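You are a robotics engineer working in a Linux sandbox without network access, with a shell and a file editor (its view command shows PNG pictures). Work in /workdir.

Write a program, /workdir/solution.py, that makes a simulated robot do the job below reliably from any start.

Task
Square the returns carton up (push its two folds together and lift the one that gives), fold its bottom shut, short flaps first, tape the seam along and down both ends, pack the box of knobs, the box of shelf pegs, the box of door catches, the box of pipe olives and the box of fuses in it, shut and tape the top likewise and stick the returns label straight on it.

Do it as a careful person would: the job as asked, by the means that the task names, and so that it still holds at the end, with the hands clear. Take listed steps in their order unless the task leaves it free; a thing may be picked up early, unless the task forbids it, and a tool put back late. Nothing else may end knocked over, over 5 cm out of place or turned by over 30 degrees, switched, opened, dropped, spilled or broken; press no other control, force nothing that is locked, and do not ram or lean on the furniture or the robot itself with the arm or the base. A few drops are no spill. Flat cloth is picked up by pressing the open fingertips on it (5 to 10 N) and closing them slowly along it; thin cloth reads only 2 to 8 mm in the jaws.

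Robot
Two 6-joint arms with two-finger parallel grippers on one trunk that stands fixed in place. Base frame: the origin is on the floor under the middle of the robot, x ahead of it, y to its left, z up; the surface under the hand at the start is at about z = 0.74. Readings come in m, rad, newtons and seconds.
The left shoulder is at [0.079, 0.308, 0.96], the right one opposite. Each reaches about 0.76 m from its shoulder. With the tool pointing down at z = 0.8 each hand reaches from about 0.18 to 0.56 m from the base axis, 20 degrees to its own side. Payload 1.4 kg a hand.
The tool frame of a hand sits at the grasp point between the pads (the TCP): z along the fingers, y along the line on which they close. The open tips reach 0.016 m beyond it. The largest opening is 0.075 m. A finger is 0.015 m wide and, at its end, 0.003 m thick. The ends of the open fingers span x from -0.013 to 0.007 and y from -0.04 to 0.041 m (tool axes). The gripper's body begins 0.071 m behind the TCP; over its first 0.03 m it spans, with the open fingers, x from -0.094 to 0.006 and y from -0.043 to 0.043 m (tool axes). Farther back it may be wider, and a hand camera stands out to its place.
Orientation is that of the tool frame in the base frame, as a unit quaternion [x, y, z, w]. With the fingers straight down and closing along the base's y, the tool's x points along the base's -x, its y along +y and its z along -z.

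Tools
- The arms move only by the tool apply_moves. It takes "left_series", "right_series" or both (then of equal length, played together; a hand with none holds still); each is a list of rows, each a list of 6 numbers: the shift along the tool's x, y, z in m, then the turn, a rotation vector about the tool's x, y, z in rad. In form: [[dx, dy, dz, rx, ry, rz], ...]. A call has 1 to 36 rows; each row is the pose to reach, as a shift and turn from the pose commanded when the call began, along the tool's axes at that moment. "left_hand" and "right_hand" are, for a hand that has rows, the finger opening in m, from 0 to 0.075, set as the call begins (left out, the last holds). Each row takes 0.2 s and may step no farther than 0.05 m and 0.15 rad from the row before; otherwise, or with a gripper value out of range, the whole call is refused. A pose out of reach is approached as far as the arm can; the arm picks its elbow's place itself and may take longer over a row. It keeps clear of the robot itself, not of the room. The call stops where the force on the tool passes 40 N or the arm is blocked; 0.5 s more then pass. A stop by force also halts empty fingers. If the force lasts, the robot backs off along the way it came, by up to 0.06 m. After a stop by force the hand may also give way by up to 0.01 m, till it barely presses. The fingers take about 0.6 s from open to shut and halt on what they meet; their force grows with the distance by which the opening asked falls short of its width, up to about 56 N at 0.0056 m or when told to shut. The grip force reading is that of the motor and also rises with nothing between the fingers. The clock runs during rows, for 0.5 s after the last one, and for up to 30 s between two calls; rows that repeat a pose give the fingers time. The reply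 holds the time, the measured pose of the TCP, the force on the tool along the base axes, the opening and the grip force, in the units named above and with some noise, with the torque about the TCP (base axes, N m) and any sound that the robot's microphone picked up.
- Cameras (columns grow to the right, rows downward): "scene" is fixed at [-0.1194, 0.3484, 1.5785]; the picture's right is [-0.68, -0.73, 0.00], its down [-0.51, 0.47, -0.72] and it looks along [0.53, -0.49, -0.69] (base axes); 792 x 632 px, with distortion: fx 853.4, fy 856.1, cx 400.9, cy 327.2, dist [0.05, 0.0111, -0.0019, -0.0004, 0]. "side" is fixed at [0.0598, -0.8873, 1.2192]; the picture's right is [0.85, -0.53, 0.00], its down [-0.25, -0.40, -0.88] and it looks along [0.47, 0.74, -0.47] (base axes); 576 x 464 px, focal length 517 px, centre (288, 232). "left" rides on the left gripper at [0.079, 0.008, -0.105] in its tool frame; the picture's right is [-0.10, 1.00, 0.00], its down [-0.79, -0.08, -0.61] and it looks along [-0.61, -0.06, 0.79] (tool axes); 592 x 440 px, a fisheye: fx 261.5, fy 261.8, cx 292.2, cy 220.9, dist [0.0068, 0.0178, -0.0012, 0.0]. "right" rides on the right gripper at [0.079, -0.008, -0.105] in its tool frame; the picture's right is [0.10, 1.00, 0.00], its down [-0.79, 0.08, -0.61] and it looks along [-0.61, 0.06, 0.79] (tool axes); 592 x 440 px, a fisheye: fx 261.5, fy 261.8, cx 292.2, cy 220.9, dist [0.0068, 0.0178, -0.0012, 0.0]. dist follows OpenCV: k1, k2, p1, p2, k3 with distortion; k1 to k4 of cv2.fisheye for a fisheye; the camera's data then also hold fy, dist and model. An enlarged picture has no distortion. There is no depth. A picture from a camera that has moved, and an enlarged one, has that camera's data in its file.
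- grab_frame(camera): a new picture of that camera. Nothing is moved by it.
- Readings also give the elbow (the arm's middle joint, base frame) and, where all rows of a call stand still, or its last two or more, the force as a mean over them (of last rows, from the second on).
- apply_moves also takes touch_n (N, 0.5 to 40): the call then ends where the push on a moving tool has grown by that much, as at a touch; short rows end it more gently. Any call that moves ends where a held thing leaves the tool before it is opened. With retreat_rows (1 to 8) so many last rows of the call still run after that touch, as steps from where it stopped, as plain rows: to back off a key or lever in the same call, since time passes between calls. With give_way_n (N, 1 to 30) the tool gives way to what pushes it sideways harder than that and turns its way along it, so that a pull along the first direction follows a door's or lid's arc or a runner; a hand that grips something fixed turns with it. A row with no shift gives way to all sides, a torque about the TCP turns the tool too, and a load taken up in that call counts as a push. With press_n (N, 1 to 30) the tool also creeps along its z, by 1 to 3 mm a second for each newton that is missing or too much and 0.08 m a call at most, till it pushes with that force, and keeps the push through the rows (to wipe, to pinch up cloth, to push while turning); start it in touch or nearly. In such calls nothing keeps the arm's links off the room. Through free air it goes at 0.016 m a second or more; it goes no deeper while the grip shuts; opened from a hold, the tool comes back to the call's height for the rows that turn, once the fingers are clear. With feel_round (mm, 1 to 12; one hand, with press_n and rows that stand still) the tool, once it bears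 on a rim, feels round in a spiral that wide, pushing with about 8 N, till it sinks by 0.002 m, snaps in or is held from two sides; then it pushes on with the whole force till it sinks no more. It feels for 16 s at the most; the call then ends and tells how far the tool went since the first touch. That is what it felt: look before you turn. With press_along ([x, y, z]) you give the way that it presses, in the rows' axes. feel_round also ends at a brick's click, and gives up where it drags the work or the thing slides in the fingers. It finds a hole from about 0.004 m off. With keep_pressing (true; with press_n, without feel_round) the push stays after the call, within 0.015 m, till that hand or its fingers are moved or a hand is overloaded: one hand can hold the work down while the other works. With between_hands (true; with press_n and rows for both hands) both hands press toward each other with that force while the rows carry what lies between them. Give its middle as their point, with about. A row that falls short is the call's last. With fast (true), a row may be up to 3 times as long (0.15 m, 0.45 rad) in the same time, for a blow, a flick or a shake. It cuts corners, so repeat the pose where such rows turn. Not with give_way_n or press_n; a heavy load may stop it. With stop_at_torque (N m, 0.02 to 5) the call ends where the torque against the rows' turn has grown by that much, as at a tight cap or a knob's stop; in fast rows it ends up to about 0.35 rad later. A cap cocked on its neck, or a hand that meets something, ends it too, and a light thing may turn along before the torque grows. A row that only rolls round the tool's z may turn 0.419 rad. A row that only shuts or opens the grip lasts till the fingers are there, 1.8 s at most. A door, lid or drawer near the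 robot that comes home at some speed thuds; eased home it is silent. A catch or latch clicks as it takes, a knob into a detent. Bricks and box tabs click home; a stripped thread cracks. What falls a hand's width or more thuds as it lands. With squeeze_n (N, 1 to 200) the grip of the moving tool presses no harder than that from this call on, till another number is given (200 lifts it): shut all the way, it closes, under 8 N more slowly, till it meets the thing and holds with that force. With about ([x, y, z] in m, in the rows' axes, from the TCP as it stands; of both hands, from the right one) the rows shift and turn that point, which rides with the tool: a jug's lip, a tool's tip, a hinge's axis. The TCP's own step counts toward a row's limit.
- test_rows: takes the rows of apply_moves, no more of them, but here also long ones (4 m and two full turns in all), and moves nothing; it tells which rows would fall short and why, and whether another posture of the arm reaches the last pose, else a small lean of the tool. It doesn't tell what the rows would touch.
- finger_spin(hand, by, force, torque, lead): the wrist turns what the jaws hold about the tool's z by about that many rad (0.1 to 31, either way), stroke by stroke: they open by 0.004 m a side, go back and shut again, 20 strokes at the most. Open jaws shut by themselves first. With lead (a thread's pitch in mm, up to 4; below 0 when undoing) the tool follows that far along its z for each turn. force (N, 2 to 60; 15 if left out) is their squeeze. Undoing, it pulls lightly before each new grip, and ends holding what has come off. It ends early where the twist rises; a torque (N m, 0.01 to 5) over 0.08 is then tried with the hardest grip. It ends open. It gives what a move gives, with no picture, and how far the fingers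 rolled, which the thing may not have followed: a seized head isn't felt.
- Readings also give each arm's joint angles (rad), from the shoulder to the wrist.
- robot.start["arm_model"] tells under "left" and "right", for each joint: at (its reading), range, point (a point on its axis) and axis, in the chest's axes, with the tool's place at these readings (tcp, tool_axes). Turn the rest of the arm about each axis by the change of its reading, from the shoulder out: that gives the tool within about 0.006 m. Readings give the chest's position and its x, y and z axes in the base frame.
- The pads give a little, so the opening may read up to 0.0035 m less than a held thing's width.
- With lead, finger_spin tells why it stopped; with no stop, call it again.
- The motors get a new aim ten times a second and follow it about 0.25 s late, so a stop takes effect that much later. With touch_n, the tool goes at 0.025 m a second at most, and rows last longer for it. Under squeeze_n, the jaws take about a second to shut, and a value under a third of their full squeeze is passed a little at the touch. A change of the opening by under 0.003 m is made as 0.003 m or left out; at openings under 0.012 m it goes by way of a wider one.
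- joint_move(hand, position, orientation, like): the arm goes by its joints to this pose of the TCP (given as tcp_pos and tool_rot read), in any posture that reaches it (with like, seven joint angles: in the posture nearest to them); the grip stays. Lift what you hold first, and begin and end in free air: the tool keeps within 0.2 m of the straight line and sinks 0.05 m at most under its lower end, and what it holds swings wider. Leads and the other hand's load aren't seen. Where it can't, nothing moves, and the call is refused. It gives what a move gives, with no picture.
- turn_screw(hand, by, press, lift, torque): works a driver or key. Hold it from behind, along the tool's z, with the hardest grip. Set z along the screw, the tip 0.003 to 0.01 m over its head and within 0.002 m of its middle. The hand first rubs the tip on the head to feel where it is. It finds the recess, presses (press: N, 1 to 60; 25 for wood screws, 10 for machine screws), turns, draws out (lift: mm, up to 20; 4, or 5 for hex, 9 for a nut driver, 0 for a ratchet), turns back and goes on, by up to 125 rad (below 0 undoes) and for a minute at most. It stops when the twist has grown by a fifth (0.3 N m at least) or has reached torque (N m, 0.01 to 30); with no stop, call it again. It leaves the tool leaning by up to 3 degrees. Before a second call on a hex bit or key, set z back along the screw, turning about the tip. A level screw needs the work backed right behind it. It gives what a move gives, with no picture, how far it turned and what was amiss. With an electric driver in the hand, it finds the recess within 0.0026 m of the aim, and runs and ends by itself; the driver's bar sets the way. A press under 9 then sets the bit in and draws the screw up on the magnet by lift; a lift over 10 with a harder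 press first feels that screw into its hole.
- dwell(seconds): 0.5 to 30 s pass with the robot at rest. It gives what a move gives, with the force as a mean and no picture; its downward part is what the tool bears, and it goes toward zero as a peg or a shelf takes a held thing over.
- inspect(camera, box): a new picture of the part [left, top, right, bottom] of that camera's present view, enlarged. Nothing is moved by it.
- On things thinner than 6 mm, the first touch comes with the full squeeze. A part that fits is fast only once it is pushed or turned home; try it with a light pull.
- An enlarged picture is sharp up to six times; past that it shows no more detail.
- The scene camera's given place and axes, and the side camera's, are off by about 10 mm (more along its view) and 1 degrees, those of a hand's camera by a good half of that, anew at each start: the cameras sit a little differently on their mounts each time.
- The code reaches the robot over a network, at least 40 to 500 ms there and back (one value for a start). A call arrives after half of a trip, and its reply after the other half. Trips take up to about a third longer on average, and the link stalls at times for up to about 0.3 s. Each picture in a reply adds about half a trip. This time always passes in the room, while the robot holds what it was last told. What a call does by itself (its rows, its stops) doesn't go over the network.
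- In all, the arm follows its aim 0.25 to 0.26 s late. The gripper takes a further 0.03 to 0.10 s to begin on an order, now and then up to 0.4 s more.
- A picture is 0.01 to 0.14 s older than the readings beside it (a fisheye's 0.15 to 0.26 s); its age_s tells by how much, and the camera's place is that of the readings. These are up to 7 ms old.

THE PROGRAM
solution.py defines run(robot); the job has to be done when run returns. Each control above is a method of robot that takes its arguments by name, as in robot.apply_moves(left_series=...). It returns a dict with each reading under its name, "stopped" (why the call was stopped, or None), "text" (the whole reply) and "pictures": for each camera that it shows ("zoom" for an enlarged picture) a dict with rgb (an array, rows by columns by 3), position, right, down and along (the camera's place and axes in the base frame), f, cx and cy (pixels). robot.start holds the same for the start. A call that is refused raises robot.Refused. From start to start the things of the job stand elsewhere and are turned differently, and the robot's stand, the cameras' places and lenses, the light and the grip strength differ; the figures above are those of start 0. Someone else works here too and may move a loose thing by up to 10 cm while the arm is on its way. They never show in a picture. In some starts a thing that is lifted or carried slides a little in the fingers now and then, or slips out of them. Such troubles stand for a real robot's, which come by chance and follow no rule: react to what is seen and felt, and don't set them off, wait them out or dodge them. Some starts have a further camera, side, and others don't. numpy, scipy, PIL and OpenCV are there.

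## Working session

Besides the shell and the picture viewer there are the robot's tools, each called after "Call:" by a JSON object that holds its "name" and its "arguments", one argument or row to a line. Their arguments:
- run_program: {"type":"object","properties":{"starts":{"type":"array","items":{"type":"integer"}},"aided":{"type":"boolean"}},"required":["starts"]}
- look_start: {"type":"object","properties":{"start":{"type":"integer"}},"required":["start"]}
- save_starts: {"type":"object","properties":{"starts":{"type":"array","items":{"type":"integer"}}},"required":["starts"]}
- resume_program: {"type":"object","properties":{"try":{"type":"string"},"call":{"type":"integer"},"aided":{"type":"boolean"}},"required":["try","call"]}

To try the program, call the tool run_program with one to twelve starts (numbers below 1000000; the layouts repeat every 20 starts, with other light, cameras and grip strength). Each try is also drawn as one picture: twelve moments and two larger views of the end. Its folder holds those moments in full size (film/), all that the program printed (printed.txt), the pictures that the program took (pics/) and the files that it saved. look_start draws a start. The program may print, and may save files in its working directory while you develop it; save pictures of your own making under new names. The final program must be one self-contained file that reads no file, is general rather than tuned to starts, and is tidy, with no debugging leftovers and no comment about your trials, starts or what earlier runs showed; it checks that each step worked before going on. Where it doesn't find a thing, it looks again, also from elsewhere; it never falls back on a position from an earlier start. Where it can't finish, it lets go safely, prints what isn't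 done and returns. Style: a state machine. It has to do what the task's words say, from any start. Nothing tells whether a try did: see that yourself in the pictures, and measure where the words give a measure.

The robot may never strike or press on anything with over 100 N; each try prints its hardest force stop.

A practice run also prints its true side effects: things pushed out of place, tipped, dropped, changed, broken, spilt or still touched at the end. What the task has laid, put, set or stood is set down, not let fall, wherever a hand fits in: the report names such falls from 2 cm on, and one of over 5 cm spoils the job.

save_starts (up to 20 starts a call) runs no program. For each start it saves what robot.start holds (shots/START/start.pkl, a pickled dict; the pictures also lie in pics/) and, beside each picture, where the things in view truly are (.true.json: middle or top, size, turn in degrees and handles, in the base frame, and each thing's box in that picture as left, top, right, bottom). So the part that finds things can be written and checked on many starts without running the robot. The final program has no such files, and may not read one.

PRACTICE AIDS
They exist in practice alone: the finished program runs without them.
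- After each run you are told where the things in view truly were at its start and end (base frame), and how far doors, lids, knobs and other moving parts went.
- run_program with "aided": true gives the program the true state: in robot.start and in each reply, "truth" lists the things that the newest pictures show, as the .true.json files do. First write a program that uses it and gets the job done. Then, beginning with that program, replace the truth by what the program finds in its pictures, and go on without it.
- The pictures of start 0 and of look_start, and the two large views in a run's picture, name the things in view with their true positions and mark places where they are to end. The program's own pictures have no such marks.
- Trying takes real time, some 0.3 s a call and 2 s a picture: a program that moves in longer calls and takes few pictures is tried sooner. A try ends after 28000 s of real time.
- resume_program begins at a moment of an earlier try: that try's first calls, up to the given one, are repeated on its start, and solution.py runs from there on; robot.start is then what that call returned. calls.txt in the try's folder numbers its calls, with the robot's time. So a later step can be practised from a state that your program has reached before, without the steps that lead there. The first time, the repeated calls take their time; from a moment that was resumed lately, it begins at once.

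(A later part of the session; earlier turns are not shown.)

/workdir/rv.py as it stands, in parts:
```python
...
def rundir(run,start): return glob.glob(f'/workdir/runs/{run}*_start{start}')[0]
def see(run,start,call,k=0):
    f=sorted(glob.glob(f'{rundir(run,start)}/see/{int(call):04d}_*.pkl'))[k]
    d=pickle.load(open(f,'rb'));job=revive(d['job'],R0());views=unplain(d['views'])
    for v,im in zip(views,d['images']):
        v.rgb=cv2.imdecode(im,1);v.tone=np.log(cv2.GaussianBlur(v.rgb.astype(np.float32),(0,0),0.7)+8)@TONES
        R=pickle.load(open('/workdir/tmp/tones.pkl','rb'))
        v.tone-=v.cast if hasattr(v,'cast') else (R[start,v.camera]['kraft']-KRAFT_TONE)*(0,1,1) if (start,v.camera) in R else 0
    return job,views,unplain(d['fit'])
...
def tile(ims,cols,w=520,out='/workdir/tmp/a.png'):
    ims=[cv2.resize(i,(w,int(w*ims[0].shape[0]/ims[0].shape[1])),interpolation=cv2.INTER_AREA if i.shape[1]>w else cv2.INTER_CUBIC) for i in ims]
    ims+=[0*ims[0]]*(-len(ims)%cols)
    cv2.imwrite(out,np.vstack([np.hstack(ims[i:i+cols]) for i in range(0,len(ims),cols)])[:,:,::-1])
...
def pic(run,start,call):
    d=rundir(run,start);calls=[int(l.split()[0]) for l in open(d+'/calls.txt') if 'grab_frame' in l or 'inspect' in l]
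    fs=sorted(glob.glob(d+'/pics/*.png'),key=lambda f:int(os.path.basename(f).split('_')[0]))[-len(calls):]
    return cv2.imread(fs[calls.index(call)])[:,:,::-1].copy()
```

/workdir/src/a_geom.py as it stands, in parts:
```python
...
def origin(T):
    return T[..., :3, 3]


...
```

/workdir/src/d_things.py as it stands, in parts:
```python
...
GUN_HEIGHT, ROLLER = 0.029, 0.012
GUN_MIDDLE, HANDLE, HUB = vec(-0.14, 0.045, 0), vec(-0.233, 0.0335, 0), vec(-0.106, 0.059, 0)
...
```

```bash
cd /workdir; cat src/c_motion.py; cat src/b_room.py
```

```text
# ----------------------------------------------------------------------------
# Moving the arms.
# ----------------------------------------------------------------------------
ROW_TIME, ROW_SHIFT, ROW_TURN, ROWS = 0.2, 0.049, 0.148, 36
SIDE = {"left": 1, "right": -1}
PARKED = {hand: pose((0.27, 0.5 * side, 1.0), aimed(0.75 * side, 0.35)) for hand, side in SIDE.items()}


class Slipped(Trouble):
    """A held thing has left the fingers."""


class Blocked(Trouble):
    """An arm can't follow its command."""


class Crowded(Trouble):
    """The robot would stop a move, since it takes an arm too near itself or the other one."""


class Path:
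    """Poses for a tool, and how it is to push in each: with a force at a point of the tool, and a twist."""

    def __init__(self, poses, force=NOWHERE, point=TIP, twist=NOWHERE):
        self.poses = np.reshape(poses, (-1, 4, 4))
        force = np.broadcast_to(force, (len(self.poses), 3))
        self.wrench = np.hstack([force, twist + np.cross(along(self.poses, point), force)])


class Arm:
    """One arm: where it is, where it is meant to be, and what it holds."""

    def __init__(self, hand, reply):
        self.hand = hand
        self.linkage = AS_READ[hand]
        self.read(reply)
        self.rest()
        self.let_go()

    def read(self, reply):
        R = Rotation.from_quat(reply[self.hand + "_tool_rot"]).as_matrix()
        self.reported = pose(reply[self.hand + "_tcp_pos"], R)
        self.readings = AS_READ[self.hand].inverse(self.reported)[0]
        self.angles = reply[self.hand + "_joint angles"]
        self.width = reply[self.hand + "_gripper_width"]

    def rest(self):
        """Takes the present posture for the one that is commanded."""
        self.meant = self.sent = self.readings
        self.wrench, self.trend, self.trim = np.zeros((3, 6))

    def take(self, weight, middle, balls=NO_BALLS):
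        self.weight, self.middle, self.held = weight, middle, balls

    def let_go(self):
        self.take(0.0, NOWHERE)

    @property
    def joints(self):
        """The readings, less what the joints give under the present load."""
        return self.readings - self.linkage.give * (self.sent - self.readings)

    @property
    def now(self):
        return self.linkage.forward(self.joints)

    @property
    def goal(self):
        return self.linkage.forward(self.meant)

    def balls(self, Q=None, width=None):
        return self.linkage.balls(self.joints if Q is None else Q, self.width if width is None else width, self.held)

    def bearing(self, poses, wrench):
        """The postures for some poses, and those to command so that the soft joints hold them under load."""
        Q = self.linkage.inverse(poses)[0]
        load = np.concatenate(np.broadcast_arrays(Z, np.cross(along(poses, self.middle), Z)), -1) * self.weight
        return Q, Q + self.linkage.torques(Q, wrench + load) * (1 + self.linkage.give) / STIFFNESS

    def strain(self, poses, loaded):
        """How far commanded postures lie ahead of their poses, as a share of what an arm bears for long."""
        distance, angle = gap(self.linkage.forward(loaded), poses)
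        return np.maximum(distance / 0.12, angle / 0.42)

    def commands(self, poses, wrench, brief=False):
        """The postures to command for a row of poses, each joint led by as much as friction holds it back."""
        (Q, loaded), trends = self.bearing(poses, wrench), []
        if not brief:
            loaded = Q + times(1 / np.maximum(self.strain(poses, loaded), 1), loaded - Q)
        for step in np.diff(np.vstack([self.meant, Q]), axis=0):
            self.trend = np.clip(self.trend + step / 0.006, -1, 1)
            trends.append(self.trend)
        self.meant, self.wrench = Q[-1], wrench[-1]
        return np.clip(loaded + FRICTION_LAG * trends + self.trim, JOINT_LOW, JOINT_HIGH)


class Motion:
    """Plans free ways for the two arms, and turns poses in the base frame into rows."""

    def __init__(self, robot):
        self.robot = robot
        self.arms = {hand: Arm(hand, robot.start) for hand in HANDS}
        self.room = dict(FIXTURES)
        self.heard = []

    def read(self, reply):
        for arm in self.arms.values():
            arm.read(reply)
        self.heard += [sound.strip() for sound in str(reply.get("heard") or "").split(",") if sound]
        self.reply = reply  # DEV
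        return reply

    def blocks(self, but=()):
        return [b for name, blocks in self.room.items() if name not in but for b in blocks]

    def rate(self, hand, poses, width=0.0, but=(), solid=(), held=NO_BALLS, wrench=None, **exempt):
        """How well an arm can take each row of poses: about its least gap, in m, or below zero.
        A stretched elbow rates low, since the force readings run wild there."""
        arm = self.arms[hand]
        Q, spare = arm.linkage.inverse(poses)
        if wrench is not None:
            loaded = arm.bearing(poses, wrench)[1]
            spare = np.minimum(spare, 0.05 + np.minimum(loaded - JOINT_LOW, JOINT_HIGH - loaded).min(-1))
        spare = np.atleast_1d(spare.min(-1))
        score, reached = spare - 1, spare > 0.04
        if reached.any():
            Q = Q.reshape(-1, *Q.shape[-2:])[reached]
            gaps = gaps_of(arm.linkage.balls(Q, width, held), [*self.blocks(but), *solid], **exempt)
            gaps = np.minimum(gaps, 0.0025 + 0.07 * np.maximum(Q[..., 2] - STRETCHED, 0))
            score[reached] = np.minimum(gaps.min(-1), 0.08 * spare[reached])
        return score

    def move(self, paths, speed=0.1, turn=0.7, grip=None, hold=0, brief=False, **options):
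        """Takes each hand of paths through its poses, all in step, and sets the grips that are named."""
        paths = {hand: path if isinstance(path, Path) else Path(path) for hand, path in paths.items()}
        count = max([len(path.poses) for path in paths.values()] + [1])
        ways, lengths = {}, np.zeros(count)
        for hand in {*paths, *(grip or ())}:
            arm = self.arms[hand]
            poses, wrench = arm.goal[None], arm.wrench[None]
            if hand in paths:
                poses, wrench = np.concatenate([poses, paths[hand].poses]), np.vstack([wrench, paths[hand].wrench])
            index = np.minimum(np.arange(count + 1), len(poses) - 1)
            ways[hand] = poses[index], wrench[index]
            told = arm.linkage.forward(arm.bearing(*ways[hand])[1])
            distance, angle = gap(told[:-1], told[1:])
            lengths = np.max([lengths, distance / (speed * ROW_TIME), angle / (turn * ROW_TIME)], 0)
        marks = np.concatenate([[0], np.cumsum(lengths + 1e-6)])
        stops = [0] + [marks[i + 1] for i in range(count) if i == count - 1 or lengths[i:i + 2].max() > 1]
        rows = np.concatenate([np.linspace(a, b, math.ceil(b - a) + 1)[1:] for a, b in zip(stops, stops[1:])])
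        place = np.interp(np.pad(rows, (0, hold), "edge"), marks, np.arange(count + 1))
        i = np.minimum(place.astype(int), count - 1)
        s = place - i
        self.send({hand: self.arms[hand].commands(between(poses[i], poses[i + 1], s),
                                                  wrench[i] + times(s, wrench[i + 1] - wrench[i]), brief)
                   for hand, (poses, wrench) in ways.items()}, grip, **options)

    def send(self, postures, grip=None, tested=False, **options):
        """Plays rows of postures, with more of them between those that lie too far apart."""
        postures = {hand: np.vstack([self.arms[hand].sent, Q]) for hand, Q in postures.items()}
        while True:
            poses = {hand: AS_READ[hand].forward(Q) for hand, Q in postures.items()}
            steps = [np.maximum(*np.divide(gap(T[:-1], T[1:]), [[ROW_SHIFT], [ROW_TURN]])) for T in poses.values()]
            long = np.flatnonzero(np.max(steps, 0) > 1)
            if not len(long):
                break
            postures = {hand: np.insert(Q, long + 1, (Q[long] + Q[long + 1]) / 2, 0) for hand, Q in postures.items()}
        call = {hand + "_hand": float(np.clip(width, 0, OPEN)) for hand, width in (grip or {}).items()}
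        first = 0
        while first < len(steps[0]):
            rows = {hand: inv(T[first]) @ T[first + 1:first + 1 + ROWS] for hand, T in poses.items()}
            wide = np.max([gap(S, pose())[1] for S in rows.values()], 0) > 2.6
            n = int(np.argmax(wide)) if wide.any() else len(wide)
            series = {hand + "_series": np.hstack([origin(S), rotvec(S[:, :3, :3])])[:n].round(6).tolist() for hand, S in rows.items()}
            if tested and any("fall short" in key for key in self.robot.test_rows(**series)):
                note("!!! crowded", self.robot.test_rows(**series)["text"][:200])  # DEV
                for arm in map(self.arms.get, postures):
                    arm.meant, arm.wrench = arm.joints, np.zeros(6)
                raise Crowded("the arms are in each other's way")
            reply = self.read(self.robot.apply_moves(**series, **call, **options))
            first, call = first + n, {}
            for hand, Q in postures.items():
                self.arms[hand].sent = Q[first]
            self.trace(postures, first == len(steps[0]))  # DEV
            self.check(reply, postures)

    def check(self, reply, hands):
        """Raises Trouble if a call was cut short, with the commanded poses known again."""
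        short = [key for key in reply if key.startswith(("left hand", "right hand"))]
        if not reply["stopped"] and not short:
            return
        for hand in sorted(HANDS, key=lambda hand: hand in hands):
            self.anchor(self.arms[hand])
        why = reply["stopped"] or short[0]
        if "robot's body" in reply["text"]:
            self.room["robot"] = [(T, half + 0.01) for T, half in self.room["robot"]]
        raise (Slipped if "left the tool" in why else Blocked if "blocked" in why else Trouble)(why.split(";")[0])

    def anchor(self, arm):
        """Commands an arm to stay where it is."""
        arm.rest()
        turn = Rotation.from_matrix(arm.reported[:3, :3]).as_quat()
        try:
            self.read(self.robot.joint_move(hand=arm.hand, position=origin(arm.reported).tolist(),
                                            orientation=turn.tolist(), like=arm.angles))
        except self.robot.Refused:
            arm.rest()

    def grip(self, widths, hold=2, **options):
        self.move({}, grip=widths, hold=hold, **options)

    def off_course(self, hand):
        arm = self.arms[hand]
        return origin(arm.now) - origin(arm.goal)

    def settle(self, *hands, within=0.002):
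        """Takes up what the joints' friction has left of the way to the poses that are meant.
        A hand that is farther off has met something, and is left as it is."""
        for most in (0.014, 0.022, 0.022):
            postures = {}
            for arm in map(self.arms.get, hands):
                distance, angle = gap(arm.now, arm.goal)
                if within < max(distance, 0.1 * angle) < most:
                    left = np.clip(arm.linkage.step(arm.meant, nudge_between(arm.now, arm.goal)), -0.06, 0.06)
                    trend = np.where(np.abs(left) > 0.002, np.sign(left), arm.trend)
                    arm.trim = arm.trim + np.where(trend * arm.trend > 0, left, 0)
                    arm.trend = trend
                    postures[arm.hand] = arm.commands(arm.goal[None], arm.wrench[None]).repeat(2, 0)
            if not postures:
                return
            self.send(postures)
            hands, within = list(postures), 1.4 * within

    def way(self, hand, T, width, other, margin, wary=0.0):
        """Postures along a free way to a pose, with the other arm in the posture given, if any; or None.
        A wary way keeps so much farther from that arm."""
        arm, solid = self.arms[hand], self.blocks()
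        partner = (vec(0, 0, -9)[None], vec(0.0)) if other is None else self.arms[OTHER[hand]].balls(other)
        goal = np.clip(arm.linkage.inverse(T)[0], JOINT_LOW, JOINT_HIGH)
        if gaps_of(arm.balls(goal, width), [], other=partner) < 0.002:
            return None

        def gaps(Q):
            """Besides the gaps: the wrist stays ahead of the shoulder, and the elbow bent."""
            out = dot(arm.linkage.chain(Q)[0][..., 4, :] - SHOULDER[hand], heading(Q[..., 0]))
            balls = arm.balls(Q, width)
            bent = np.minimum(out - 0.03, 0.1 * (Q[..., 2] - STRETCHED))
            return np.stack([np.minimum(gaps_of(balls, solid), bent), off_balls(*balls, *partner) - wary], -1)

        return route(arm.meant, goal, gaps, margin)

    def ways(self, goals, widths, margin, wary=0.0):
        """A free way for each hand, if they go one after the other; or None."""
        orders = [list(goals), list(goals)[::-1]][:len(goals)]
        for order, margin in [(order, m) for m in (margin, margin / 2, margin / 5) for order in orders]:
            ways, other = {}, self.arms[OTHER[order[0]]].joints
            for hand in order:
                ways[hand] = self.way(hand, goals[hand], widths[hand], other, margin, wary)
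                if ways[hand] is None:
                    break
                other = ways[hand][-1]
            else:
                return ways
        for hand in goals: note("  no way", hand, origin(self.arms[hand].now).round(2), origin(goals[hand]).round(2), "other", origin(self.arms[OTHER[hand]].now).round(2), [(n, round(float(gaps_of(self.arms[hand].balls(Q, widths[hand]), b)), 3)) for Q in (self.arms[hand].meant, self.arms[hand].linkage.inverse(goals[hand])[0]) for n, b in self.room.items() if gaps_of(self.arms[hand].balls(Q, widths[hand]), b) < 0.01], [round(float(gaps_of(self.arms[hand].balls(Q, widths[hand]), [], other=self.arms[OTHER[hand]].balls())), 3) for Q in (self.arms[hand].meant, self.arms[hand].linkage.inverse(goals[hand])[0])])  # DEV
        return None

    def travel(self, goals, grip=None, margin=0.025):
        """Goes to poses through free air, round whatever is in the way."""
        grip = grip or {}
        widths = {hand: max(self.arms[hand].width, grip.get(hand, 0)) for hand in goals}
        for wary in (0, 0.015, 0.03, 0.05):
            ways = self.ways(goals, widths, margin, wary)
            if ways is None and len(goals) == 2 and goals is not PARKED:
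                self.travel(PARKED)
                ways = self.ways(goals, widths, margin, wary)
            if ways is None:
                break
            with contextlib.suppress(Crowded):
                return self.follow(ways, widths, grip, margin + 2 * wary)
        raise Trouble("an arm finds no free way")

    def follow(self, ways, widths, grip, margin):
        """Takes the arms along free ways: both at once where they keep a margin between them, else in turn."""
        turns = [{hand: Q} for hand, Q in ways.items()]
        if len(ways) == 2:
            count = max(map(len, ways.values()))
            both = {hand: ndimage.zoom(Q, (count / len(Q), 1), order=1, mode="nearest") for hand, Q in ways.items()}
            left, right = (self.arms[hand].balls(both[hand], widths[hand]) for hand in HANDS)
            if off_balls(*left, *right).min() > margin:
                turns = [both]
        for postures in turns:
            for hand in postures:
                self.arms[hand].trim = np.zeros(6)
            self.move({hand: self.arms[hand].linkage.forward(Q) for hand, Q in postures.items()}, 0.23, 0.68,
                      {hand: grip[hand] for hand in postures if hand in grip}, hold=1, tested=True)

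    def calls(self):  # DEV
        return getattr(self.robot, "_n", 1) - 1 + getattr(self, "base", 0)  # DEV

    def trace(self, hands, last):  # DEV
        reply = self.reply  # DEV
        s = f"[{self.calls()}] t={reply['time_s']:.1f}"  # DEV
        for h in sorted(hands):  # DEV
            arm = self.arms[h]  # DEV
            e = (origin(arm.now) - origin(arm.goal)) * 1000 * last  # DEV
            a = deg(gap(arm.now, arm.goal)[1]) * last  # DEV
            s += f" {h[0]} p={(origin(arm.now) * 1000).round().astype(int).tolist()} e={e.round().astype(int).tolist()} a={a:.0f}{' q=%.2f/%.2f' % (arm.readings[2], arm.sent[2]) if arm.readings[2] < 0.85 else ''} F={np.round(reply[h + '_force']).astype(int).tolist()} w={arm.width * 1000:.0f}{'/%.0f' % reply[h + '_gripper_force'] if reply[h + '_gripper_force'] > 3 and arm.width > 0.0009 else ''}".replace(", ", ",")  # DEV
        s += "".join(f" | {k}: {v}" for k, v in reply.items() if v and not k.startswith(("left_", "right_", "chest", "text", "time_s", "pictures", "truth", "arm_model", "stops so", "stopped in")) and "joints allow" not in k)  # DEV
        note("   ", s[:300])  # DEV


# ----------------------------------------------------------------------------
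# Keeping clear. The arms are chains of balls, the things in the room are blocks.
# ----------------------------------------------------------------------------
TABLE = 0.74


def block(T, *size):
    """A block round the origin of T."""
    return T, vec(*size) / 2


def corners(blocks):
    signs = np.hstack(choices(*[(-1, 1)] * 3))
    return np.concatenate([at(T, signs * half) for T, half in blocks])


def spread(blocks):
    """Twenty-five points across the middle of each block."""
    return np.concatenate([at(T, np.hstack(choices(*[np.linspace(-1, 1, 5)] * 2, [0])) * half) for T, half in blocks])


FIXTURES = {"robot": [block(pose((0.035, 0, 0.6)), 0.273, 0.92, 0.6), block(pose((-0.05, 0, 1.2)), 0.1, 0.1, 1)],
            "table": [block(pose((0.7, 0, TABLE - 0.1)), 1.2, 3, 0.2)]}


def off_blocks(P, blocks):
    """Distance from points to the nearest of some blocks, below zero inside."""
    flat = P.reshape(-1, 3).T
    least = np.full(flat.shape[1], 1.0)
    for T, half in blocks:
        d = np.abs(T[:3, :3].T @ (flat - T[:3, 3:])) - half[:, None]
        out = np.maximum(d, 0)
        least = np.minimum(least, np.sqrt((out * out).sum(0)) + np.minimum(d.max(0), 0))
    return least.reshape(P.shape[:-1])


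def off_balls(P, radii, middles, sizes):
    """For each posture, the least gap between two sets of balls."""
    if P.ndim > middles.ndim == 2 and len(P) > 1 and P.size * len(sizes) > 6e6:
        return np.concatenate([off_balls(half, radii, middles, sizes) for half in np.array_split(P, 2)])
    square = dot(P, P)[..., None] + dot(middles, middles)[..., None, :] - 2 * P @ np.swapaxes(middles, -1, -2)
    return (np.sqrt(np.maximum(square, 0)) - radii[:, None] - sizes).min((-1, -2))


def gaps_of(balls, solid, touched=(), gripped=(), other=None):
    """The least gap of an arm in each posture, to itself, to blocks and to other balls. The fingertips and
    what they hold may meet the blocks that are touched, the whole fingers those that are gripped."""
    P, radii = balls
    first = FORE.start - 3
    least = off_balls(P[..., BODY.start:, :], radii[BODY.start:], P[..., :4, :], radii[:4])
    for blocks, last in ((solid, None), (touched, TIPS.start), (gripped, FINGERS.start)):
        if len(blocks):
            least = np.minimum(least, (off_blocks(P[..., first:last, :], blocks) - radii[first:last]).min(-1))
    if len(radii) > FINGERS.stop:
        held, arm = slice(FINGERS.stop, None), slice(FORE.stop)
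        least = np.minimum(least, off_balls(P[..., held, :], radii[held], P[..., arm, :], radii[arm]))
    if other is not None:
        least = np.minimum(least, off_balls(P, radii, *other))
    return least


def joint_line(a, b, step=0.04):
    return np.linspace(a, b, 2 + int(np.abs(b - a).max() / step))


def joint_distance(a, b):
    return norm((a - b) * (1, 1, 0.8, 0.5, 0.4, 0.25))


def route(start, goal, gaps, margin):
    """Postures along a way through joint space on which all kinds of gaps keep the margin,
    but for near its two ends; or None."""
    ends = np.array([start, goal])
    at_ends = np.minimum(gaps(ends) - 0.002, margin)
    rng = np.random.default_rng(0)

    def free(a, b):
        Q = joint_line(a, b)
        need = np.minimum(margin, (at_ends + 0.06 * joint_distance(Q[:, None], ends)[..., None]).min(1))
        return bool((gaps(Q) >= need).all())

    def branch(tree, i):
        return [] if i < 0 else branch(tree, tree[1][i]) + [tree[0][i]]

    def shortened(way):
        for _ in range(40):
            if len(way) < 3:
                break
            i, j = np.sort(rng.choice(len(way) - 1, 2, replace=False))
            a, b = (way[k] + (way[k + 1] - way[k]) * rng.choice([0, rng.random(), 1]) for k in (i, j))
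            if free(a, b):
                way = way[:i + 1] + [a, b] + way[j + 1:]
                way = [q for k, q in enumerate(way) if k == 0 or joint_distance(q, way[k - 1]) > 1e-9]
        return np.concatenate([[start]] + [joint_line(a, b)[1:] for a, b in zip(way, way[1:])])

    if free(start, goal):
        return joint_line(start, goal)
    trees = [([start], [-1]), ([goal], [-1])]
    for turn in range(900):
        grown, other = trees[turn % 2], trees[1 - turn % 2]
        wish = ends[rng.integers(2)] + rng.normal(size=6) * rng.choice([0.15, 0.4, 0.9])
        wish = np.clip(wish, JOINT_LOW + 0.08, JOINT_HIGH - 0.08)
        i = int(np.argmin(joint_distance(np.array(grown[0]), wish)))
        new = grown[0][i] + (wish - grown[0][i]) * min(1.0, 0.4 / joint_distance(wish, grown[0][i]))
        if not free(grown[0][i], new):
            continue
        grown[0].append(new)
        grown[1].append(i)
        j = int(np.argmin(joint_distance(np.array(other[0]), new)))
        if free(new, other[0][j]):
            way = branch(grown, len(grown[0]) - 1) + branch(other, j)[::-1]
            return shortened(way if turn % 2 == 0 else way[::-1])
    return None
```

```bash
cd /workdir; for f in runs/0[5-7]*_start*/trace.txt; do if grep -q "held thing left" $f; then echo "== $f"; grep -A9 -E "stopped: .*held thing left" $f | grep -E "stopped:|see find|TROUBLE" | cut -c1-175; fi; done 2>/dev/null | head -120
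```

```text
== runs/051_start5/trace.txt
    [41] t=68.3 r p=[655,-16,903] e=[34,4,89] a=17 F=[3,1,0] w=34 | stopped: stopped in row 6 (right hand): the held thing left the tool; the commanded pose is now the measure
!!! TROUBLE CLEAR stopped in row 6 (right hand): the held thing left the tool
  see find pipe olives [47] sc+si+le+ri share 0.69 n 68 0.36/0.85/0.85 p [0.674 0.012 0.755] yaw 129.5 TRUE [0.68, 0.011, 0.756] 127.0 0
== runs/053_start10/trace.txt
    [267] t=359.2 r p=[436,-595,882] e=[0,0,0] a=0 F=[2,-2,0] w=0 | stopped: stopped in row 7 (right hand): the held thing left the tool; the commanded pose is now the measure
!!! TROUBLE BOTTOM_TAPE stopped in row 7 (right hand): the held thing left the tool
  see find tape gun [273] sc+si+le+ri share 0.81 n 177 0.90/0.89/0.62 p [ 0.471 -0.579  0.769] yaw 51.9 TRUE [0.466, -0.589, 0.769] 51.0 0
== runs/058_start27/trace.txt
    [228] t=355.9 r p=[474,-668,801] e=[17,-5,22] a=5 F=[1,0,0] w=0 | stopped: stopped in row 6 (right hand): the held thing left the tool; the commanded pose is now the measu
!!! TROUBLE BOTTOM_TAPE stopped in row 6 (right hand): the held thing left the tool
  see find tape gun [233] sc+le+ri share 0.78 n 151 0.74/0.94/- p [ 0.547 -0.628  0.767] yaw 21.4 TRUE [0.542, -0.63, 0.769] 21.0 0
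== runs/062_start100/trace.txt
    [502] t=695.4 r p=[462,-146,797] e=[6,4,7] a=2 F=[1,1,0] w=18 | stopped: stopped in row 12 (right hand): the held thing left the tool; the commanded pose is now the measur
!!! TROUBLE PACK stopped in row 12 (right hand): the held thing left the tool
  see find shelf pegs [510] sc+le+ri share 0.84 m 0.94 n 38 0.84 p [ 0.46  -0.153  0.756] yaw 123.2 TRUE [0.458, -0.154, 0.761] -56.0 3
== runs/062_start131/trace.txt
    [260] t=319.3 r p=[272,-602,809] e=[0,0,0] a=0 F=[-1,0,0] w=0 | stopped: stopped in row 1 (right hand): the held thing left the tool; the commanded pose is now the measure
!!! TROUBLE BOTTOM_TAPE stopped in row 1 (right hand): the held thing left the tool
  see find tape gun: nothing
  see find tape gun [273] sc+si+le+ri share 0.63 m 0.53 n 112 0.96/0.10 p [ 0.337 -0.588  0.769] yaw 7.9 TRUE [0.336, -0.586, 0.769] 9.0 0
  see find tape gun [278] sc+si+le+ri share 0.92 m 0.73 n 86 0.92 p [ 0.336 -0.591  0.769] yaw 9.0 TRUE [0.336, -0.586, 0.769] 9.0 0
== runs/063_start141/trace.txt
    [797] t=1205.9 r p=[501,-781,803] e=[23,-16,19] a=5 F=[0,0,-1] w=22/60 | stopped: stopped in row 6 (right hand): the held thing left the tool; the commanded pose is now th
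!!! TROUBLE STOW stopped in row 6 (right hand): the held thing left the tool
  see find tape gun: nothing
  see find tape gun: nothing
  see find tape gun: nothing
== runs/063_start152/trace.txt
    [261] t=394.8 r p=[519,-782,806] e=[89,-86,21] a=4 F=[0,0,0] w=22/59 | stopped: stopped in row 6 (right hand): the held thing left the tool; the commanded pose is now the 
!!! TROUBLE BOTTOM_TAPE stopped in row 6 (right hand): the held thing left the tool
  see find tape gun: nothing
  see find tape gun: nothing
  see find tape gun: nothing
== runs/063_start155/trace.txt
    [214] t=291.6 r p=[588,-345,1080] e=[4,3,29] a=5 F=[1,-1,0] w=0 | stopped: stopped in row 7 (right hand): the held thing left the tool; the commanded pose is now the measu
!!! TROUBLE BOTTOM_TAPE stopped in row 7 (right hand): the held thing left the tool
  see find tape gun [222] sc+ri share 0.94 m 0.94 n 79 0.94 p [ 0.686 -0.413  0.769] yaw 86.5 TRUE [0.683, -0.415, 0.769] 86.0 0
== runs/063_start169/trace.txt
    [401] t=569.6 r p=[517,-541,1069] e=[0,0,0] a=0 F=[-2,1,0] w=0 | stopped: stopped in row 19 (right hand): the held thing left the tool; the commanded pose is now the measu
!!! TROUBLE BOTTOM_TAPE stopped in row 19 (right hand): the held thing left the tool
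  see find tape gun [409] sc+si+ri share 0.93 m 0.93 n 129 0.94/0.92 p [ 0.659 -0.545  0.769] yaw 71.9 TRUE [0.655, -0.544, 0.769] 71.0 0
== runs/065_start181/trace.txt
    [391] t=541.6 r p=[511,-645,893] e=[0,0,0] a=0 q=0.76/0.81 F=[1,-2,1] w=0 | stopped: stopped in row 5 (right hand): the held thing left the tool; the commanded pose is now
!!! TROUBLE BOTTOM_TAPE stopped in row 5 (right hand): the held thing left the tool
  see find tape gun: nothing
  see find tape gun [402] sc+ri share 0.92 m 0.92 n 61 0.92 p [ 0.516 -0.652  0.769] yaw 32.8 TRUE [0.516, -0.646, 0.769] 33.0 0
== runs/065_start193/trace.txt
    [305] t=437.0 r p=[484,-699,985] e=[3,-43,169] a=24 q=0.80/0.86 F=[0,0,1] w=0 | stopped: stopped in row 9 (right hand): the held thing left the tool; the commanded pose is
!!! TROUBLE BOTTOM_TAPE stopped in row 9 (right hand): the held thing left the tool
  see find tape gun [313] sc+ri share 0.89 m 0.89 n 84 0.89 p [ 0.572 -0.786  0.767] yaw 7.2 TRUE [0.57, -0.778, 0.769] 7.0 0
== runs/068_start224/trace.txt
    [712] t=910.1 r p=[410,-742,897] e=[0,0,0] a=0 F=[0,0,0] w=0 | stopped: stopped in row 5 (right hand): the held thing left the tool; the commanded pose is now the measured
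!!! TROUBLE TOP_TAPE stopped in row 5 (right hand): the held thing left the tool
  see find tape gun [721] sc+ri share 0.75 m 0.70 n 73 0.75 p [ 0.457 -0.725  0.769] yaw 18.0 TRUE [0.459, -0.718, 0.769] 16.0 0
    [754] t=951.6 r p=[432,-692,841] e=[11,-3,24] a=4 F=[1,-2,1] w=0 | stopped: stopped in row 4 (right hand): the held thing left the tool; the commanded pose is now the meas
!!! TROUBLE TOP_TAPE stopped in row 4 (right hand): the held thing left the tool
  see find tape gun [763] sc+ri share 0.93 m 0.93 n 74 0.93 p [ 0.462 -0.664  0.769] yaw 29.2 TRUE [0.464, -0.659, 0.769] 27.0 0
    [784] t=980.3 r p=[422,-707,840] e=[9,-2,24] a=3 q=0.69/0.70 F=[2,-2,0] w=0 | stopped: stopped in row 4 (right hand): the held thing left the tool; the commanded pose is n
!!! TROUBLE TOP_TAPE stopped in row 4 (right hand): the held thing left the tool
  see find tape gun [793] sc+ri share 0.88 m 0.88 n 72 0.88 p [ 0.455 -0.68   0.769] yaw 31.8 TRUE [0.457, -0.673, 0.769] 30.0 0
== runs/073_start268/trace.txt
    [670] t=820.2 r p=[575,-557,946] e=[0,0,0] a=0 F=[0,-1,0] w=0 | stopped: stopped in row 11 (right hand): the held thing left the tool; the commanded pose is now the measur
!!! TROUBLE TOP_TAPE stopped in row 11 (right hand): the held thing left the tool
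  see find tape gun [679] sc+ri share 0.94 m 0.94 n 78 0.94 p [ 0.723 -0.545  0.771] yaw 103.9 TRUE [0.717, -0.551, 0.769] 103.0 0
== runs/073_start296/trace.txt
    [376] t=468.9 r p=[436,-641,865] e=[51,24,48] a=15 F=[0,-1,-1] w=0 | stopped: stopped in row 8 (right hand): the held thing left the tool; the commanded pose is now the me
!!! TROUBLE BOTTOM_TAPE stopped in row 8 (right hand): the held thing left the tool
  see find tape gun [386] sc+si+ri share 0.82 m 0.82 n 160 0.73/0.93 p [ 0.517 -0.651  0.769] yaw 29.6 TRUE [0.514, -0.649, 0.769] 29.0 0
```

```bash
cd /workdir; cat src/i_boxes.py; grep -n "class Gun" -A52 src/d_things.py
```

```text
# ----------------------------------------------------------------------------
# The small boxes: out of the way first, into the carton later.
# ----------------------------------------------------------------------------
ANY_LEAN, UPRIGHT = rad([0, 15, 28, 37, 44, 50, 55]), rad([0, 6, 12])
BITE = 0.018

# Three boxes go side by side and two on top of them, all in the middle of the carton, where the short
# flaps don't reach. For each: its place across the carton, the box under it, and the hand's lean off the wall.
STOWAGE = {"knobs": (0.051, None, rad(12)), "shelf pegs": (-0.003, None, 0.0), "door catches": (-0.054, None, rad(-13)),
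           "pipe olives": (0.044, "knobs", rad(7)), "fuses": (-0.046, "door catches", rad(-8))}


def box_grips(box, leans, lengthwise=False, skews=(0,), stretch=(0,)):
    """Tool poses in a box's frame, the skews that they are taken with, and the opening for them.
    A stretched grip takes the box nearer to its top and to the end that faces the hand."""
    yaw, lean, roll, skew, stretch = choices(vec(0, math.pi) + lengthwise * SHUT, leans, (0, math.pi), skews, stretch)
    keep = (((lean > 0) | (roll == 0)) & ((lean > 0.7) | (stretch == 0)))[:, 0]
    corner = (box.size[int(lengthwise)] * np.cos(skew) - box.size[1 - lengthwise] * np.abs(np.sin(skew))) / 2
    back = np.minimum(stretch, 1) * (corner - 0.011) + 0.015 * np.maximum(stretch - 1, 0)
    p = times(box.size[2] / 2 - BITE + 0.006 * np.minimum(stretch, 1) + TIP[2] * np.cos(lean), Z) - times(back, heading(yaw))
    return pose(p, aimed(yaw, lean, roll))[keep], skew[keep], min(OPEN, box.size[1 - lengthwise] + 0.026)


def lean_of(T):
    return np.arccos(np.clip(-T[..., 2, 2], -1, 1))


class Boxing(Surveying):
    def rate_grips(self, hand, name, poses, opening, but=(), solid=()):
        """How well a hand can come down on a box in each of some poses."""
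        return self.rate(hand, chained(hovering(poses, 0.06), poses), opening, ("table", name, *but),
                         [*solid, *self.load()], touched=self.room["table"])

    def ways_to_pick(self, hand, name, leans, plain=False):
        """The best few ways for a hand to take a box, as (score, grip, opening, skew)."""
        box, ways = self.things[name], []
        for lengthwise in (False, True)[:1 if plain or box.size[0] > 0.066 else 2]:
            grips, skews, opening = box_grips(box, leans, lengthwise, rad([0, -12, 12] + [-24, 24] * (not lengthwise)),
                                              np.linspace(0, 2, 5))
            room = self.rate_grips(hand, name, box.T @ pose(R=rot(Z, skews)) @ grips, opening)
            cost = lean_of(grips) + 3 * np.abs(skews) + 3 * lengthwise + 60 * norm(origin(grips)[..., :2])
            score = np.minimum(room, 0.012) - 0.003 * cost[:, 0] + self.whim(len(room))
            ways += [(score[k], grips[k, 0], opening, skews[k, 0]) for k in np.flatnonzero(room > 0.001)]
        return sorted(ways, key=lambda way: -way[0])

    def out_of_reach(self, name):
        return not any(self.ways_to_pick(hand, name, ANY_LEAN) for hand in HANDS)

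    def reach_of(self, hand, name, places, leans, **room):
        """How well a hand could take a box from each of some places."""
        grips, _, opening = box_grips(self.things[name], leans)
        poses = (places[:, None, None] @ grips).reshape(-1, 1, 4, 4)
        return self.rate_grips(hand, name, poses, opening, **room).reshape(len(places), len(grips)).max(1)

    def spots(self, name, margin, but, also=()):
        """Free places on the table for a box."""
        box, ((front, _), (right, left)) = self.things[name], self.table
        x, y, yaw = choices(np.arange(front + 0.03, 0.7, 0.02), np.arange(max(right + 0.06, -0.86), left, 0.02), rad(np.arange(0, 180, 30)))
        places = lying(x, y, origin(box.T)[2], yaw)[:, 0]
        gun = [(T, half + 0.04) for T, half in self.room[GUN]]
        places = places[self.room_at(box, places, but, [*also, *gun]) > margin]
        return np.random.default_rng(0).permutation(places)[:900]

    def ranks(self, name, places, **room):
        """For a box at each of some places: 3 if the right hand can take it upright, 2 if it can by leaning,
        1 if only the left hand can, else 0."""
        ranks = np.zeros(len(places))
        for rank, hand, leans in ((3, "right", UPRIGHT[:2]), (2, "right", ANY_LEAN[1:]), (1, "left", ANY_LEAN)):
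            left = np.flatnonzero(ranks == 0)
            ranks[left[self.reach_of(hand, name, places[left], leans, **room) > 0.006]] = rank
        return ranks

    def plan_shuttle(self, name, places, worth):
        """The best way to take a box to one of some places with one hand, as (score, hand, way, place)."""
        places, worth = places[worth > 0], worth[worth > 0] - 0.01 * gap(places[worth > 0], self.things[name].T)[0]
        places, worth = np.concatenate([places, places @ pose(R=rot(Z, math.pi))]), np.tile(worth, 2)
        plans = [(-1, None, None, None)]
        for hand in HANDS * bool(len(places)):
            for way in self.ways_to_pick(hand, name, ANY_LEAN)[:8]:
                room = self.rate_grips(hand, name, (places @ way[1])[:, None], way[2])
                score = np.where(room > 0.003, 3 * way[0] + np.minimum(room, 0.015) + worth + 0.2, -1)
                plans.append((score.max(), hand, way, places[np.argmax(score)]))
        return max(plans, key=lambda plan: plan[0])

    def shuttle(self, name, plan):
        _, hand, (_, grip, opening, skew), place = plan
        note(f"  shuttle {name} by {hand} lean {deg(lean_of(grip)):.0f} skew {deg(skew):.0f} to", origin(place).round(3), deg(yaw_of(axis(place, 0))).round())  # DEV
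        self.pick(hand, name, grip, opening, skew)
        self.put(hand, place, opening)

    def sweep(self, name):
        """Pushes a box that neither hand can take toward one of the shoulders, with the flat of the closed fingers."""
        box, plans = self.things[name], []
        turn, lean, side, far = (v[:, 0] for v in choices(rad(np.arange(-30, 31, 10)), rad([45, 52, 59, 65]), (1, -1), (0.03, 0.06, 0.09)))
        for hand in HANDS:
            yaw = yaw_of(origin(box.T) - SHOULDER[hand]) + turn
            push = times(side, heading(yaw + SHUT))
            places = shifted(box.T @ pose(R=rot(Z, wrap(yaw - yaw_of(axis(box.T, 0)), SHUT))), times(far, push))
            R, ahead = axes(aimed(yaw, lean)[..., 2], x=push), 0.012 * heading(yaw) + (0.013 - box.size[2] / 2) * Z
            start, end = (tip_at(origin(T) + ahead - times(np.abs(along(inv(T), push)) @ box.size / 2 + off, push), R)
                          for T, off in ((box.T, 0.02), (places, 0.007)))
            poses = np.stack([raised(start, 0.055), start, end, raised(shifted(end, -0.015 * push), 0.055)], 1)
            room = self.rate(hand, poses, but=("table", name), touched=self.room["table"])
            free = (self.room_at(box, places, [name]) > 0.015) & (self.room_at(box, between(box.T, places, 0.5), [name]) > 0.008)
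            near = np.min([norm(origin(places) - shoulder) for shoulder in SHOULDER.values()], 0)
            score = np.where(free & (room > 0.002), 1 - near + 3 * np.minimum(room, 0.008) + self.whim(len(room)), -1)
            plans.append((score.max(), hand, poses[np.argmax(score)], places[np.argmax(score)]))
        _, hand, poses, place = plans[best(np.array([plan[0] for plan in plans]), f"reach the {name}")]
        note("  sweep", name, hand, origin(box.T).round(3), origin(place).round(3), axis(poses[0], 2).round(2))  # DEV
        self.approach(hand, poses, 0)
        if not self.confirm(name, hand):
            raise Moved(f"the {name} isn't where it was thought to be")
        poses = shifted(poses, origin(self.things[name].T) - origin(box.T))
        self.move({hand: poses[:2]}, speed=0.07)
        self.settle(hand)
        self.move({hand: poses[2]}, speed=0.04, hold=1)
        self.move({hand: poses[3]}, hold=1)
        self.enter(name, box.placed(place))
        self.confirm(name, hand)

    def loose_boxes(self):
        return [name for name in BOXES if name in self.room]

    def make_room(self, zone, opened, but=()):
        """Moves the boxes out of some blocks, to where they can be taken while the open carton stands as given."""
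        def in_the_way(name):
            later = self.ranks(name, self.things[name].T[None], but=["carton", *BOXES], solid=solid)
            return off_blocks(spread(self.room[name]), zone).min() < 0.004 or not later[0]

        solid, stuck = [block(opened.T, LENGTH + 0.04, WIDTH + 0.04, 2 * (HINGE[1] + FLAP))], []
        for _ in range(3 * len(BOXES)):
            waiting = [name for name in self.loose_boxes() if name not in but and in_the_way(name)]
            if not waiting:
                return
            for margin, name in [(margin, name) for margin in (0.028, 0.016, 0.009) for name in waiting]:
                places = self.spots(name, margin, [name], zone)
                ranks = self.ranks(name, places, but=["carton"], solid=solid)
                plan = self.plan_shuttle(name, places, 0.01 * ranks)
                if plan[0] > 0:
                    self.shuttle(name, plan)
                    break
            else:
                far = [name for name in stuck if name in waiting and self.out_of_reach(name)]
                if far:
                    self.sweep(far[0])
                stuck, zone = waiting, zone + [block(self.things[name].T, 0.28, 0.28, 0.2) for name in waiting]
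        raise Trouble(f"there is no way to move the {waiting[0]} aside")

    def slot(self, name):
        """Where a box is to lie, in the carton's frame, with room for a finger between it and its neighbour."""
        (across, under, _), size = STOWAGE[name], self.things[name].size
        beside = [origin(T)[1] - (self.things[other].size[1] + size[1]) / 2 - 0.009
                  for other, T in self.packed.items() if not under and STOWAGE[other][0] > across]
        floor = BOARD / 2 - HINGE[0] + (self.things[under].size[2] if under else 0)
        return pose((0, max(min([across, *beside]), across - 0.005), floor + size[2] / 2))

    def load(self):
        """The blocks of the boxes that are in the carton."""
        return [block(self.carton.T @ T, *self.things[name].size) for name, T in self.packed.items()]

    def lowering(self, name, grip):
        """Rows of tool poses from over the flaps down to a box's place, and how awkward each row is."""
        size, slot = self.things[name].size, self.slot(name)
        across, lean = origin(slot)[1], STOWAGE[name][2]
        half, pitch, outward = choices((0, math.pi), rad(np.linspace(-12, 12, 7)), rad([0, 8, 15]))
        sink = vec(0, 0.27, 0.55, 0.8, 1)
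        lift = (size[1] * abs(math.sin(lean)) + size[0] * np.abs(np.sin(pitch))) / 2
        top = HINGE[1] + FLAP + size[2] / 2 + 0.022
        p = vec(0, np.interp(sink, (0, 0.55, 1), (0.3, 0.6, 1)) * across, top + sink * (origin(slot)[2] + lift - top))
        leans = lean * np.interp(sink, (0, 0.55, 1), (0, 0.45, 1)) + outward * np.interp(sink, (0, 0.55), (1, 0))
        return self.carton.T @ pose(p, rot(X, leans) @ rot(Y, pitch) @ rot(Z, half)) @ grip, (np.abs(pitch) + 0.2 * outward)[:, 0]

    def plan_packing(self, name, ways):
        """The best of some ways to take a box such that the right hand can set it in the carton, or None."""
        plans = []
        for way in ways[:16]:
            poses, awkward = self.lowering(name, way[1])
            room = self.rate("right", poses, self.things[name].size[1], gripped=self.carton.blocks(), but=["carton"])
            score = np.where(room > -0.008, way[0] + np.minimum(room, 0.005) - 0.03 * awkward + 0.1, -1)
            plans.append((score.max(), way, int(np.argmax(score)), room[np.argmax(score)]))
        plan = max(plans, key=lambda plan: plan[0], default=(-1,))
        note("  packing", name, round(plan[0], 4), plan[2:])  # DEV
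        return plan[1:3] if plan[0] > 0 else None

    def relay(self, name):
        """Brings a box to where the right hand can take it upright, or at least take it at all."""
        places = self.spots(name, 0.025, [name], [(T, half + 0.02) for T, half in self.room["carton"]])
        ranks = self.ranks(name, places)
        near = norm(origin(places) - SHOULDER["right"])
        within_reach = bool(self.ways_to_pick("right", name, ANY_LEAN))
        plan = self.plan_shuttle(name, places, (ranks > 1 + within_reach) * (0.03 * ranks - 0.05 * np.abs(near - 0.46)))
        if plan[0] > 0:
            self.shuttle(name, plan)
        else:
            self.make_room([block(self.things[name].T, 0.28, 0.28, 0.2)], self.carton, [name])
            if self.out_of_reach(name):
                self.sweep(name)

    def pack(self, name):
        """Sets one box in its place in the carton."""
        for relays in range(4):
            plan = self.plan_packing(name, self.ways_to_pick("right", name, UPRIGHT, plain=True))
            lies = inv(self.carton.T) @ self.things[name].T
            if self.over_carton(name) and (plan is None or gap(lies, self.slot(name))[0] < 0.015):
                del self.room[name]
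                self.packed[name] = lies
                return
            if plan is not None:
                break
            if relays == 3:
                raise Trouble(f"the right hand can't pack the {name}")
            self.relay(name)
        (_, grip, opening, skew), k = plan
        self.pick("right", name, grip, opening, skew)
        self.approach("right", self.lowering(name, grip)[0][k], margin=0.018)
        self.confirm_carton()
        self.check_hold("right")
        poses, width = self.lowering(name, grip)[0][k], self.things[name].size[1]
        self.move({"right": chained(poses[:-1], between(poses[-2], poses[-1], 0.35))})
        self.settle("right")
        self.move({"right": raised(poses[-1], -0.003)}, speed=0.04, hold=1)
        short = origin(self.arms["right"].now)[2] - origin(poses[-1])[2]
        note(f"  {name} short by {short:.4f}")  # DEV
        if short > 0.016:
            self.move({"right": poses[::-1]})
            raise Trouble(f"the {name} has met something in the carton")
        self.release("right", self.carton.T @ self.slot(name), width + 0.007)
        del self.room[name]
        self.packed[name] = self.slot(name)
        self.move({"right": chained(backed(poses[-1], 0.025), poses[-3::-1])})
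        self.check_packed(name)

    def look_inside(self, box):
        """A view of the place in the carton where a box should lie, and what may hide it there."""
        self.face("right", corners(box.blocks())[1::2], Z, 0.97)
        return [self.eyes.take("right")], [*self.carton.blocks(), *self.load()]

    def check_packed(self, name):
        """Sees how a box has come to lie in the carton."""
        box = self.things[name].placed(self.carton.T @ self.packed.pop(name))
        views, hiding = self.look_inside(box)
        fit = self.eyes.refine(box, views, doubt(0.005, 0.08, 0.003, 0.03), hiding, starts=(16, 1))
        self.show(f"packed {name}", views, fit)  # DEV
        self.packed[name] = inv(self.carton.T) @ (fit.thing.T if fit.share > 0.4 else box.T)
        if fit.share < 0.15:
            self.find(name)

    def over_carton(self, name, margin=0.0):
        x, y, _ = at(inv(self.carton.T), origin(self.things[name].T))
        return max(abs(x) - LENGTH / 2, abs(y) - WIDTH / 2) < margin

    def find(self, name):
        """A box that isn't seen, and was last over the open carton, has gone into it."""
        try:
            super().find(name)
            self.packed.pop(name, None)
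        except Trouble:
            if name not in BOXES or self.state is not State.PACK or not self.over_carton(name, 0.03):
                raise
            del self.room[name]
            self.packed.setdefault(name, self.slot(name))
75:class Gun(Thing):
76-    round = (1, 2)
77-    heart = HUB
78-    period = 2 * math.pi
79-    weight, middle, squeeze, play = 4.0, GUN_MIDDLE, 200, 0.0025
80-
81-    def __init__(self):
82-        super().__init__(pose((0, 0, TABLE + GUN_HEIGHT)), (0.31, 0.02, 0.058), RED)
83-
84-    def blocks(self):
85-        return [block(self.T @ pose(HANDLE), 0.124, 0.019, 0.028),
86-                block(self.T @ pose(HUB), 0.073, 0.073, 0.05), block(self.T @ pose(HUB), 0.1075, 0.1075, 0.048)]
87-
88-    def bounds(self):
89-        return [block(self.T @ pose(HANDLE), 0.124, 0.02, 0.03), block(self.T @ pose((-0.072, 0.05, 0)), 0.168, 0.124, 0.058)]
90-
91-    def balls(self):
92-        return np.array([(0, 0, z, 0.013) for z in (-0.016, 0.016)] + [(-0.035, 0.015, 0, 0.026)]
93-                        + [(*(HUB + 0.027 * heading(a)), 0.031) for a in np.arange(6) * math.pi / 3]
94-                        + [(x, HANDLE[1], 0, 0.018) for x in (-0.18, -0.215, -0.25, -0.282)])
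95-
96-    def likeness(self, inner, outer, part):
97-        return np.where(part == 2, TAPE(inner), RED(inner) * (1 - RED(outer)))
98-
99-    def merit(self, fit):
100-        """The roll looks alike from all sides, so the handle has to be seen."""
101-        handle = np.concatenate(fit.met)[fit.part == 0] > 0.3
102-        return min(fit.share, 0.2 + handle.sum() / (len(handle) + 2))
103-
104-
105-class HeldGun(Gun):
106-    """The gun in the fingers. It is moved along its own axes, and turned about the grip."""
107-
108-    def __init__(self, tool, grip):
109-        super().__init__()
110-        self.T, self.pivot = tool @ inv(grip), pose(origin(grip))
111-
112-    def moved(self, by):
113-        return self.placed(self.T @ nudged(self.pivot, by) @ inv(self.pivot))
114-
115-
116-# The carton's frame: origin in the middle between its walls, x along the long walls, z along the tube.
117-# Sides 0 to 3 face +x, +y, -x and -y. Ends are 1 (toward +z) and -1. A flap's angle is 0 when it
118-# stands straight and a right angle when it is shut.
119-LENGTH, WIDTH, BOARD = 0.24, 0.17, 0.0036
120-HINGE = (0.047, 0.0505)
121-FLAP, SLIT = 0.0862, 0.003
122-SHORT, LONG = (0, 2), (1, 3)
123-SHUT, FLAT = math.pi / 2, rad(2)
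124-LID = HINGE[1] + BOARD / 2
125-CARTON_WEIGHT = 1.1
126-KRAFT, KRAFT_TONE = Colour((3.0, 5.5), (50, 74), (0.3, 1.0)), vec(4.7, 0.225, 0.43)
127-
```

```bash
cd /workdir; cat > tmp/v1.py <<'E'
from rv import *
job,views,thing=see('073',268,679)
print([v.camera for v in views])
im=cv2.imread(glob.glob(rundir('073',268)+'/see/0679*.jpg')[0])[:,:,::-1]
a=pic('073',268,679); b=pic('073',268,661)
tile([a,b],2,700)
print(GUN_MIDDLE,HUB,HANDLE,GUN_HEIGHT,origin(thing.T),job.table)
E
./py tmp/v1.py; sed -n 1,75p src/d_things.py
```

```text
['scene', 'right']
[-0.14   0.045  0.   ] [-0.106  0.059  0.   ] [-0.233   0.0335  0.    ] 0.029 [ 0.73258368 -0.39871258  0.7703542 ] ((np.float64(0.28000000000000014), 0.9), (np.float64(-0.8700000000000301), np.float64(0.30999999999996986)))


# ----------------------------------------------------------------------------
# The things of the job. Colours are ranges of brightness, hue (degrees) and strength; see class View.
# ----------------------------------------------------------------------------
class Colour:
    def __init__(self, bright, hue, strength):
        self.bright, self.hue, self.strength = bright, hue, strength

    def __call__(self, tones):
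        """How well some tones fit, from 0 to 1."""
        def within(value, low, high, soft):
            return np.clip(np.minimum(value - low, high - value) / soft + 0.5, 0, 1)

        bright, red, yellow = np.moveaxis(tones, -1, 0)
        half = (self.hue[1] - self.hue[0]) / 2
        hue = wrap(deg(np.arctan2(yellow, red)) - self.hue[0] - half, 360)
        return (within(bright, *self.bright, 0.3) * within(hue, -half - 4, half + 4, 8)
                * within(np.hypot(red, yellow), *self.strength, 0.1))


class Thing:
    """Something made of blocks, with most of its colour round its heart. The parts named in round are drums."""
    round = ()
    heart = NOWHERE
    period = math.pi

    def __init__(self, T, size, colour):
        self.T, self.size, self.colour = T, np.asarray(size), colour

    def placed(self, T):
        thing = object.__new__(type(self))
        thing.__dict__.update(self.__dict__, T=T)
        return thing

    def moved(self, by):
        return self.placed(nudged(self.T, by))

    def postures(self):
        """The thing in each of the ways that it can lie on the table."""
        return [self]

    def blocks(self):
        return [block(self.T, *self.size)]

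    def bounds(self):
        """Blocks to keep clear of; the first is the part that is gripped."""
        return self.blocks()

    def seamless(self):
        """For each block, those of its faces (-x, +x, -y, +y, -z, +z) whose edges don't show."""
        return np.zeros((len(self.blocks()), 6), bool)

    def surface(self, tones):
        """How much some tones look like the thing."""
        return self.colour(tones)

    def likeness(self, inner, outer, part):
        """How much the tones on the two sides of a step in a picture look like those at the thing's edge."""
        return self.colour(inner) * (1 - self.colour(outer))

    def merit(self, fit):
        """How surely a fit shows the thing, from 0 to 1."""
        return fit.share


# The tape gun's frame: origin in the roller's middle, x from the handle to the roller, y toward the roll,
# z up when it lies on its side plate.
GUN_HEIGHT, ROLLER = 0.029, 0.012
GUN_MIDDLE, HANDLE, HUB = vec(-0.14, 0.045, 0), vec(-0.233, 0.0335, 0), vec(-0.106, 0.059, 0)
RED = Colour((3.2, 5.4), (20, 44), (0.7, 3))
TAPE = Colour((3.4, 5.4), (54, 74), (0.78, 3))


class Gun(Thing):
```

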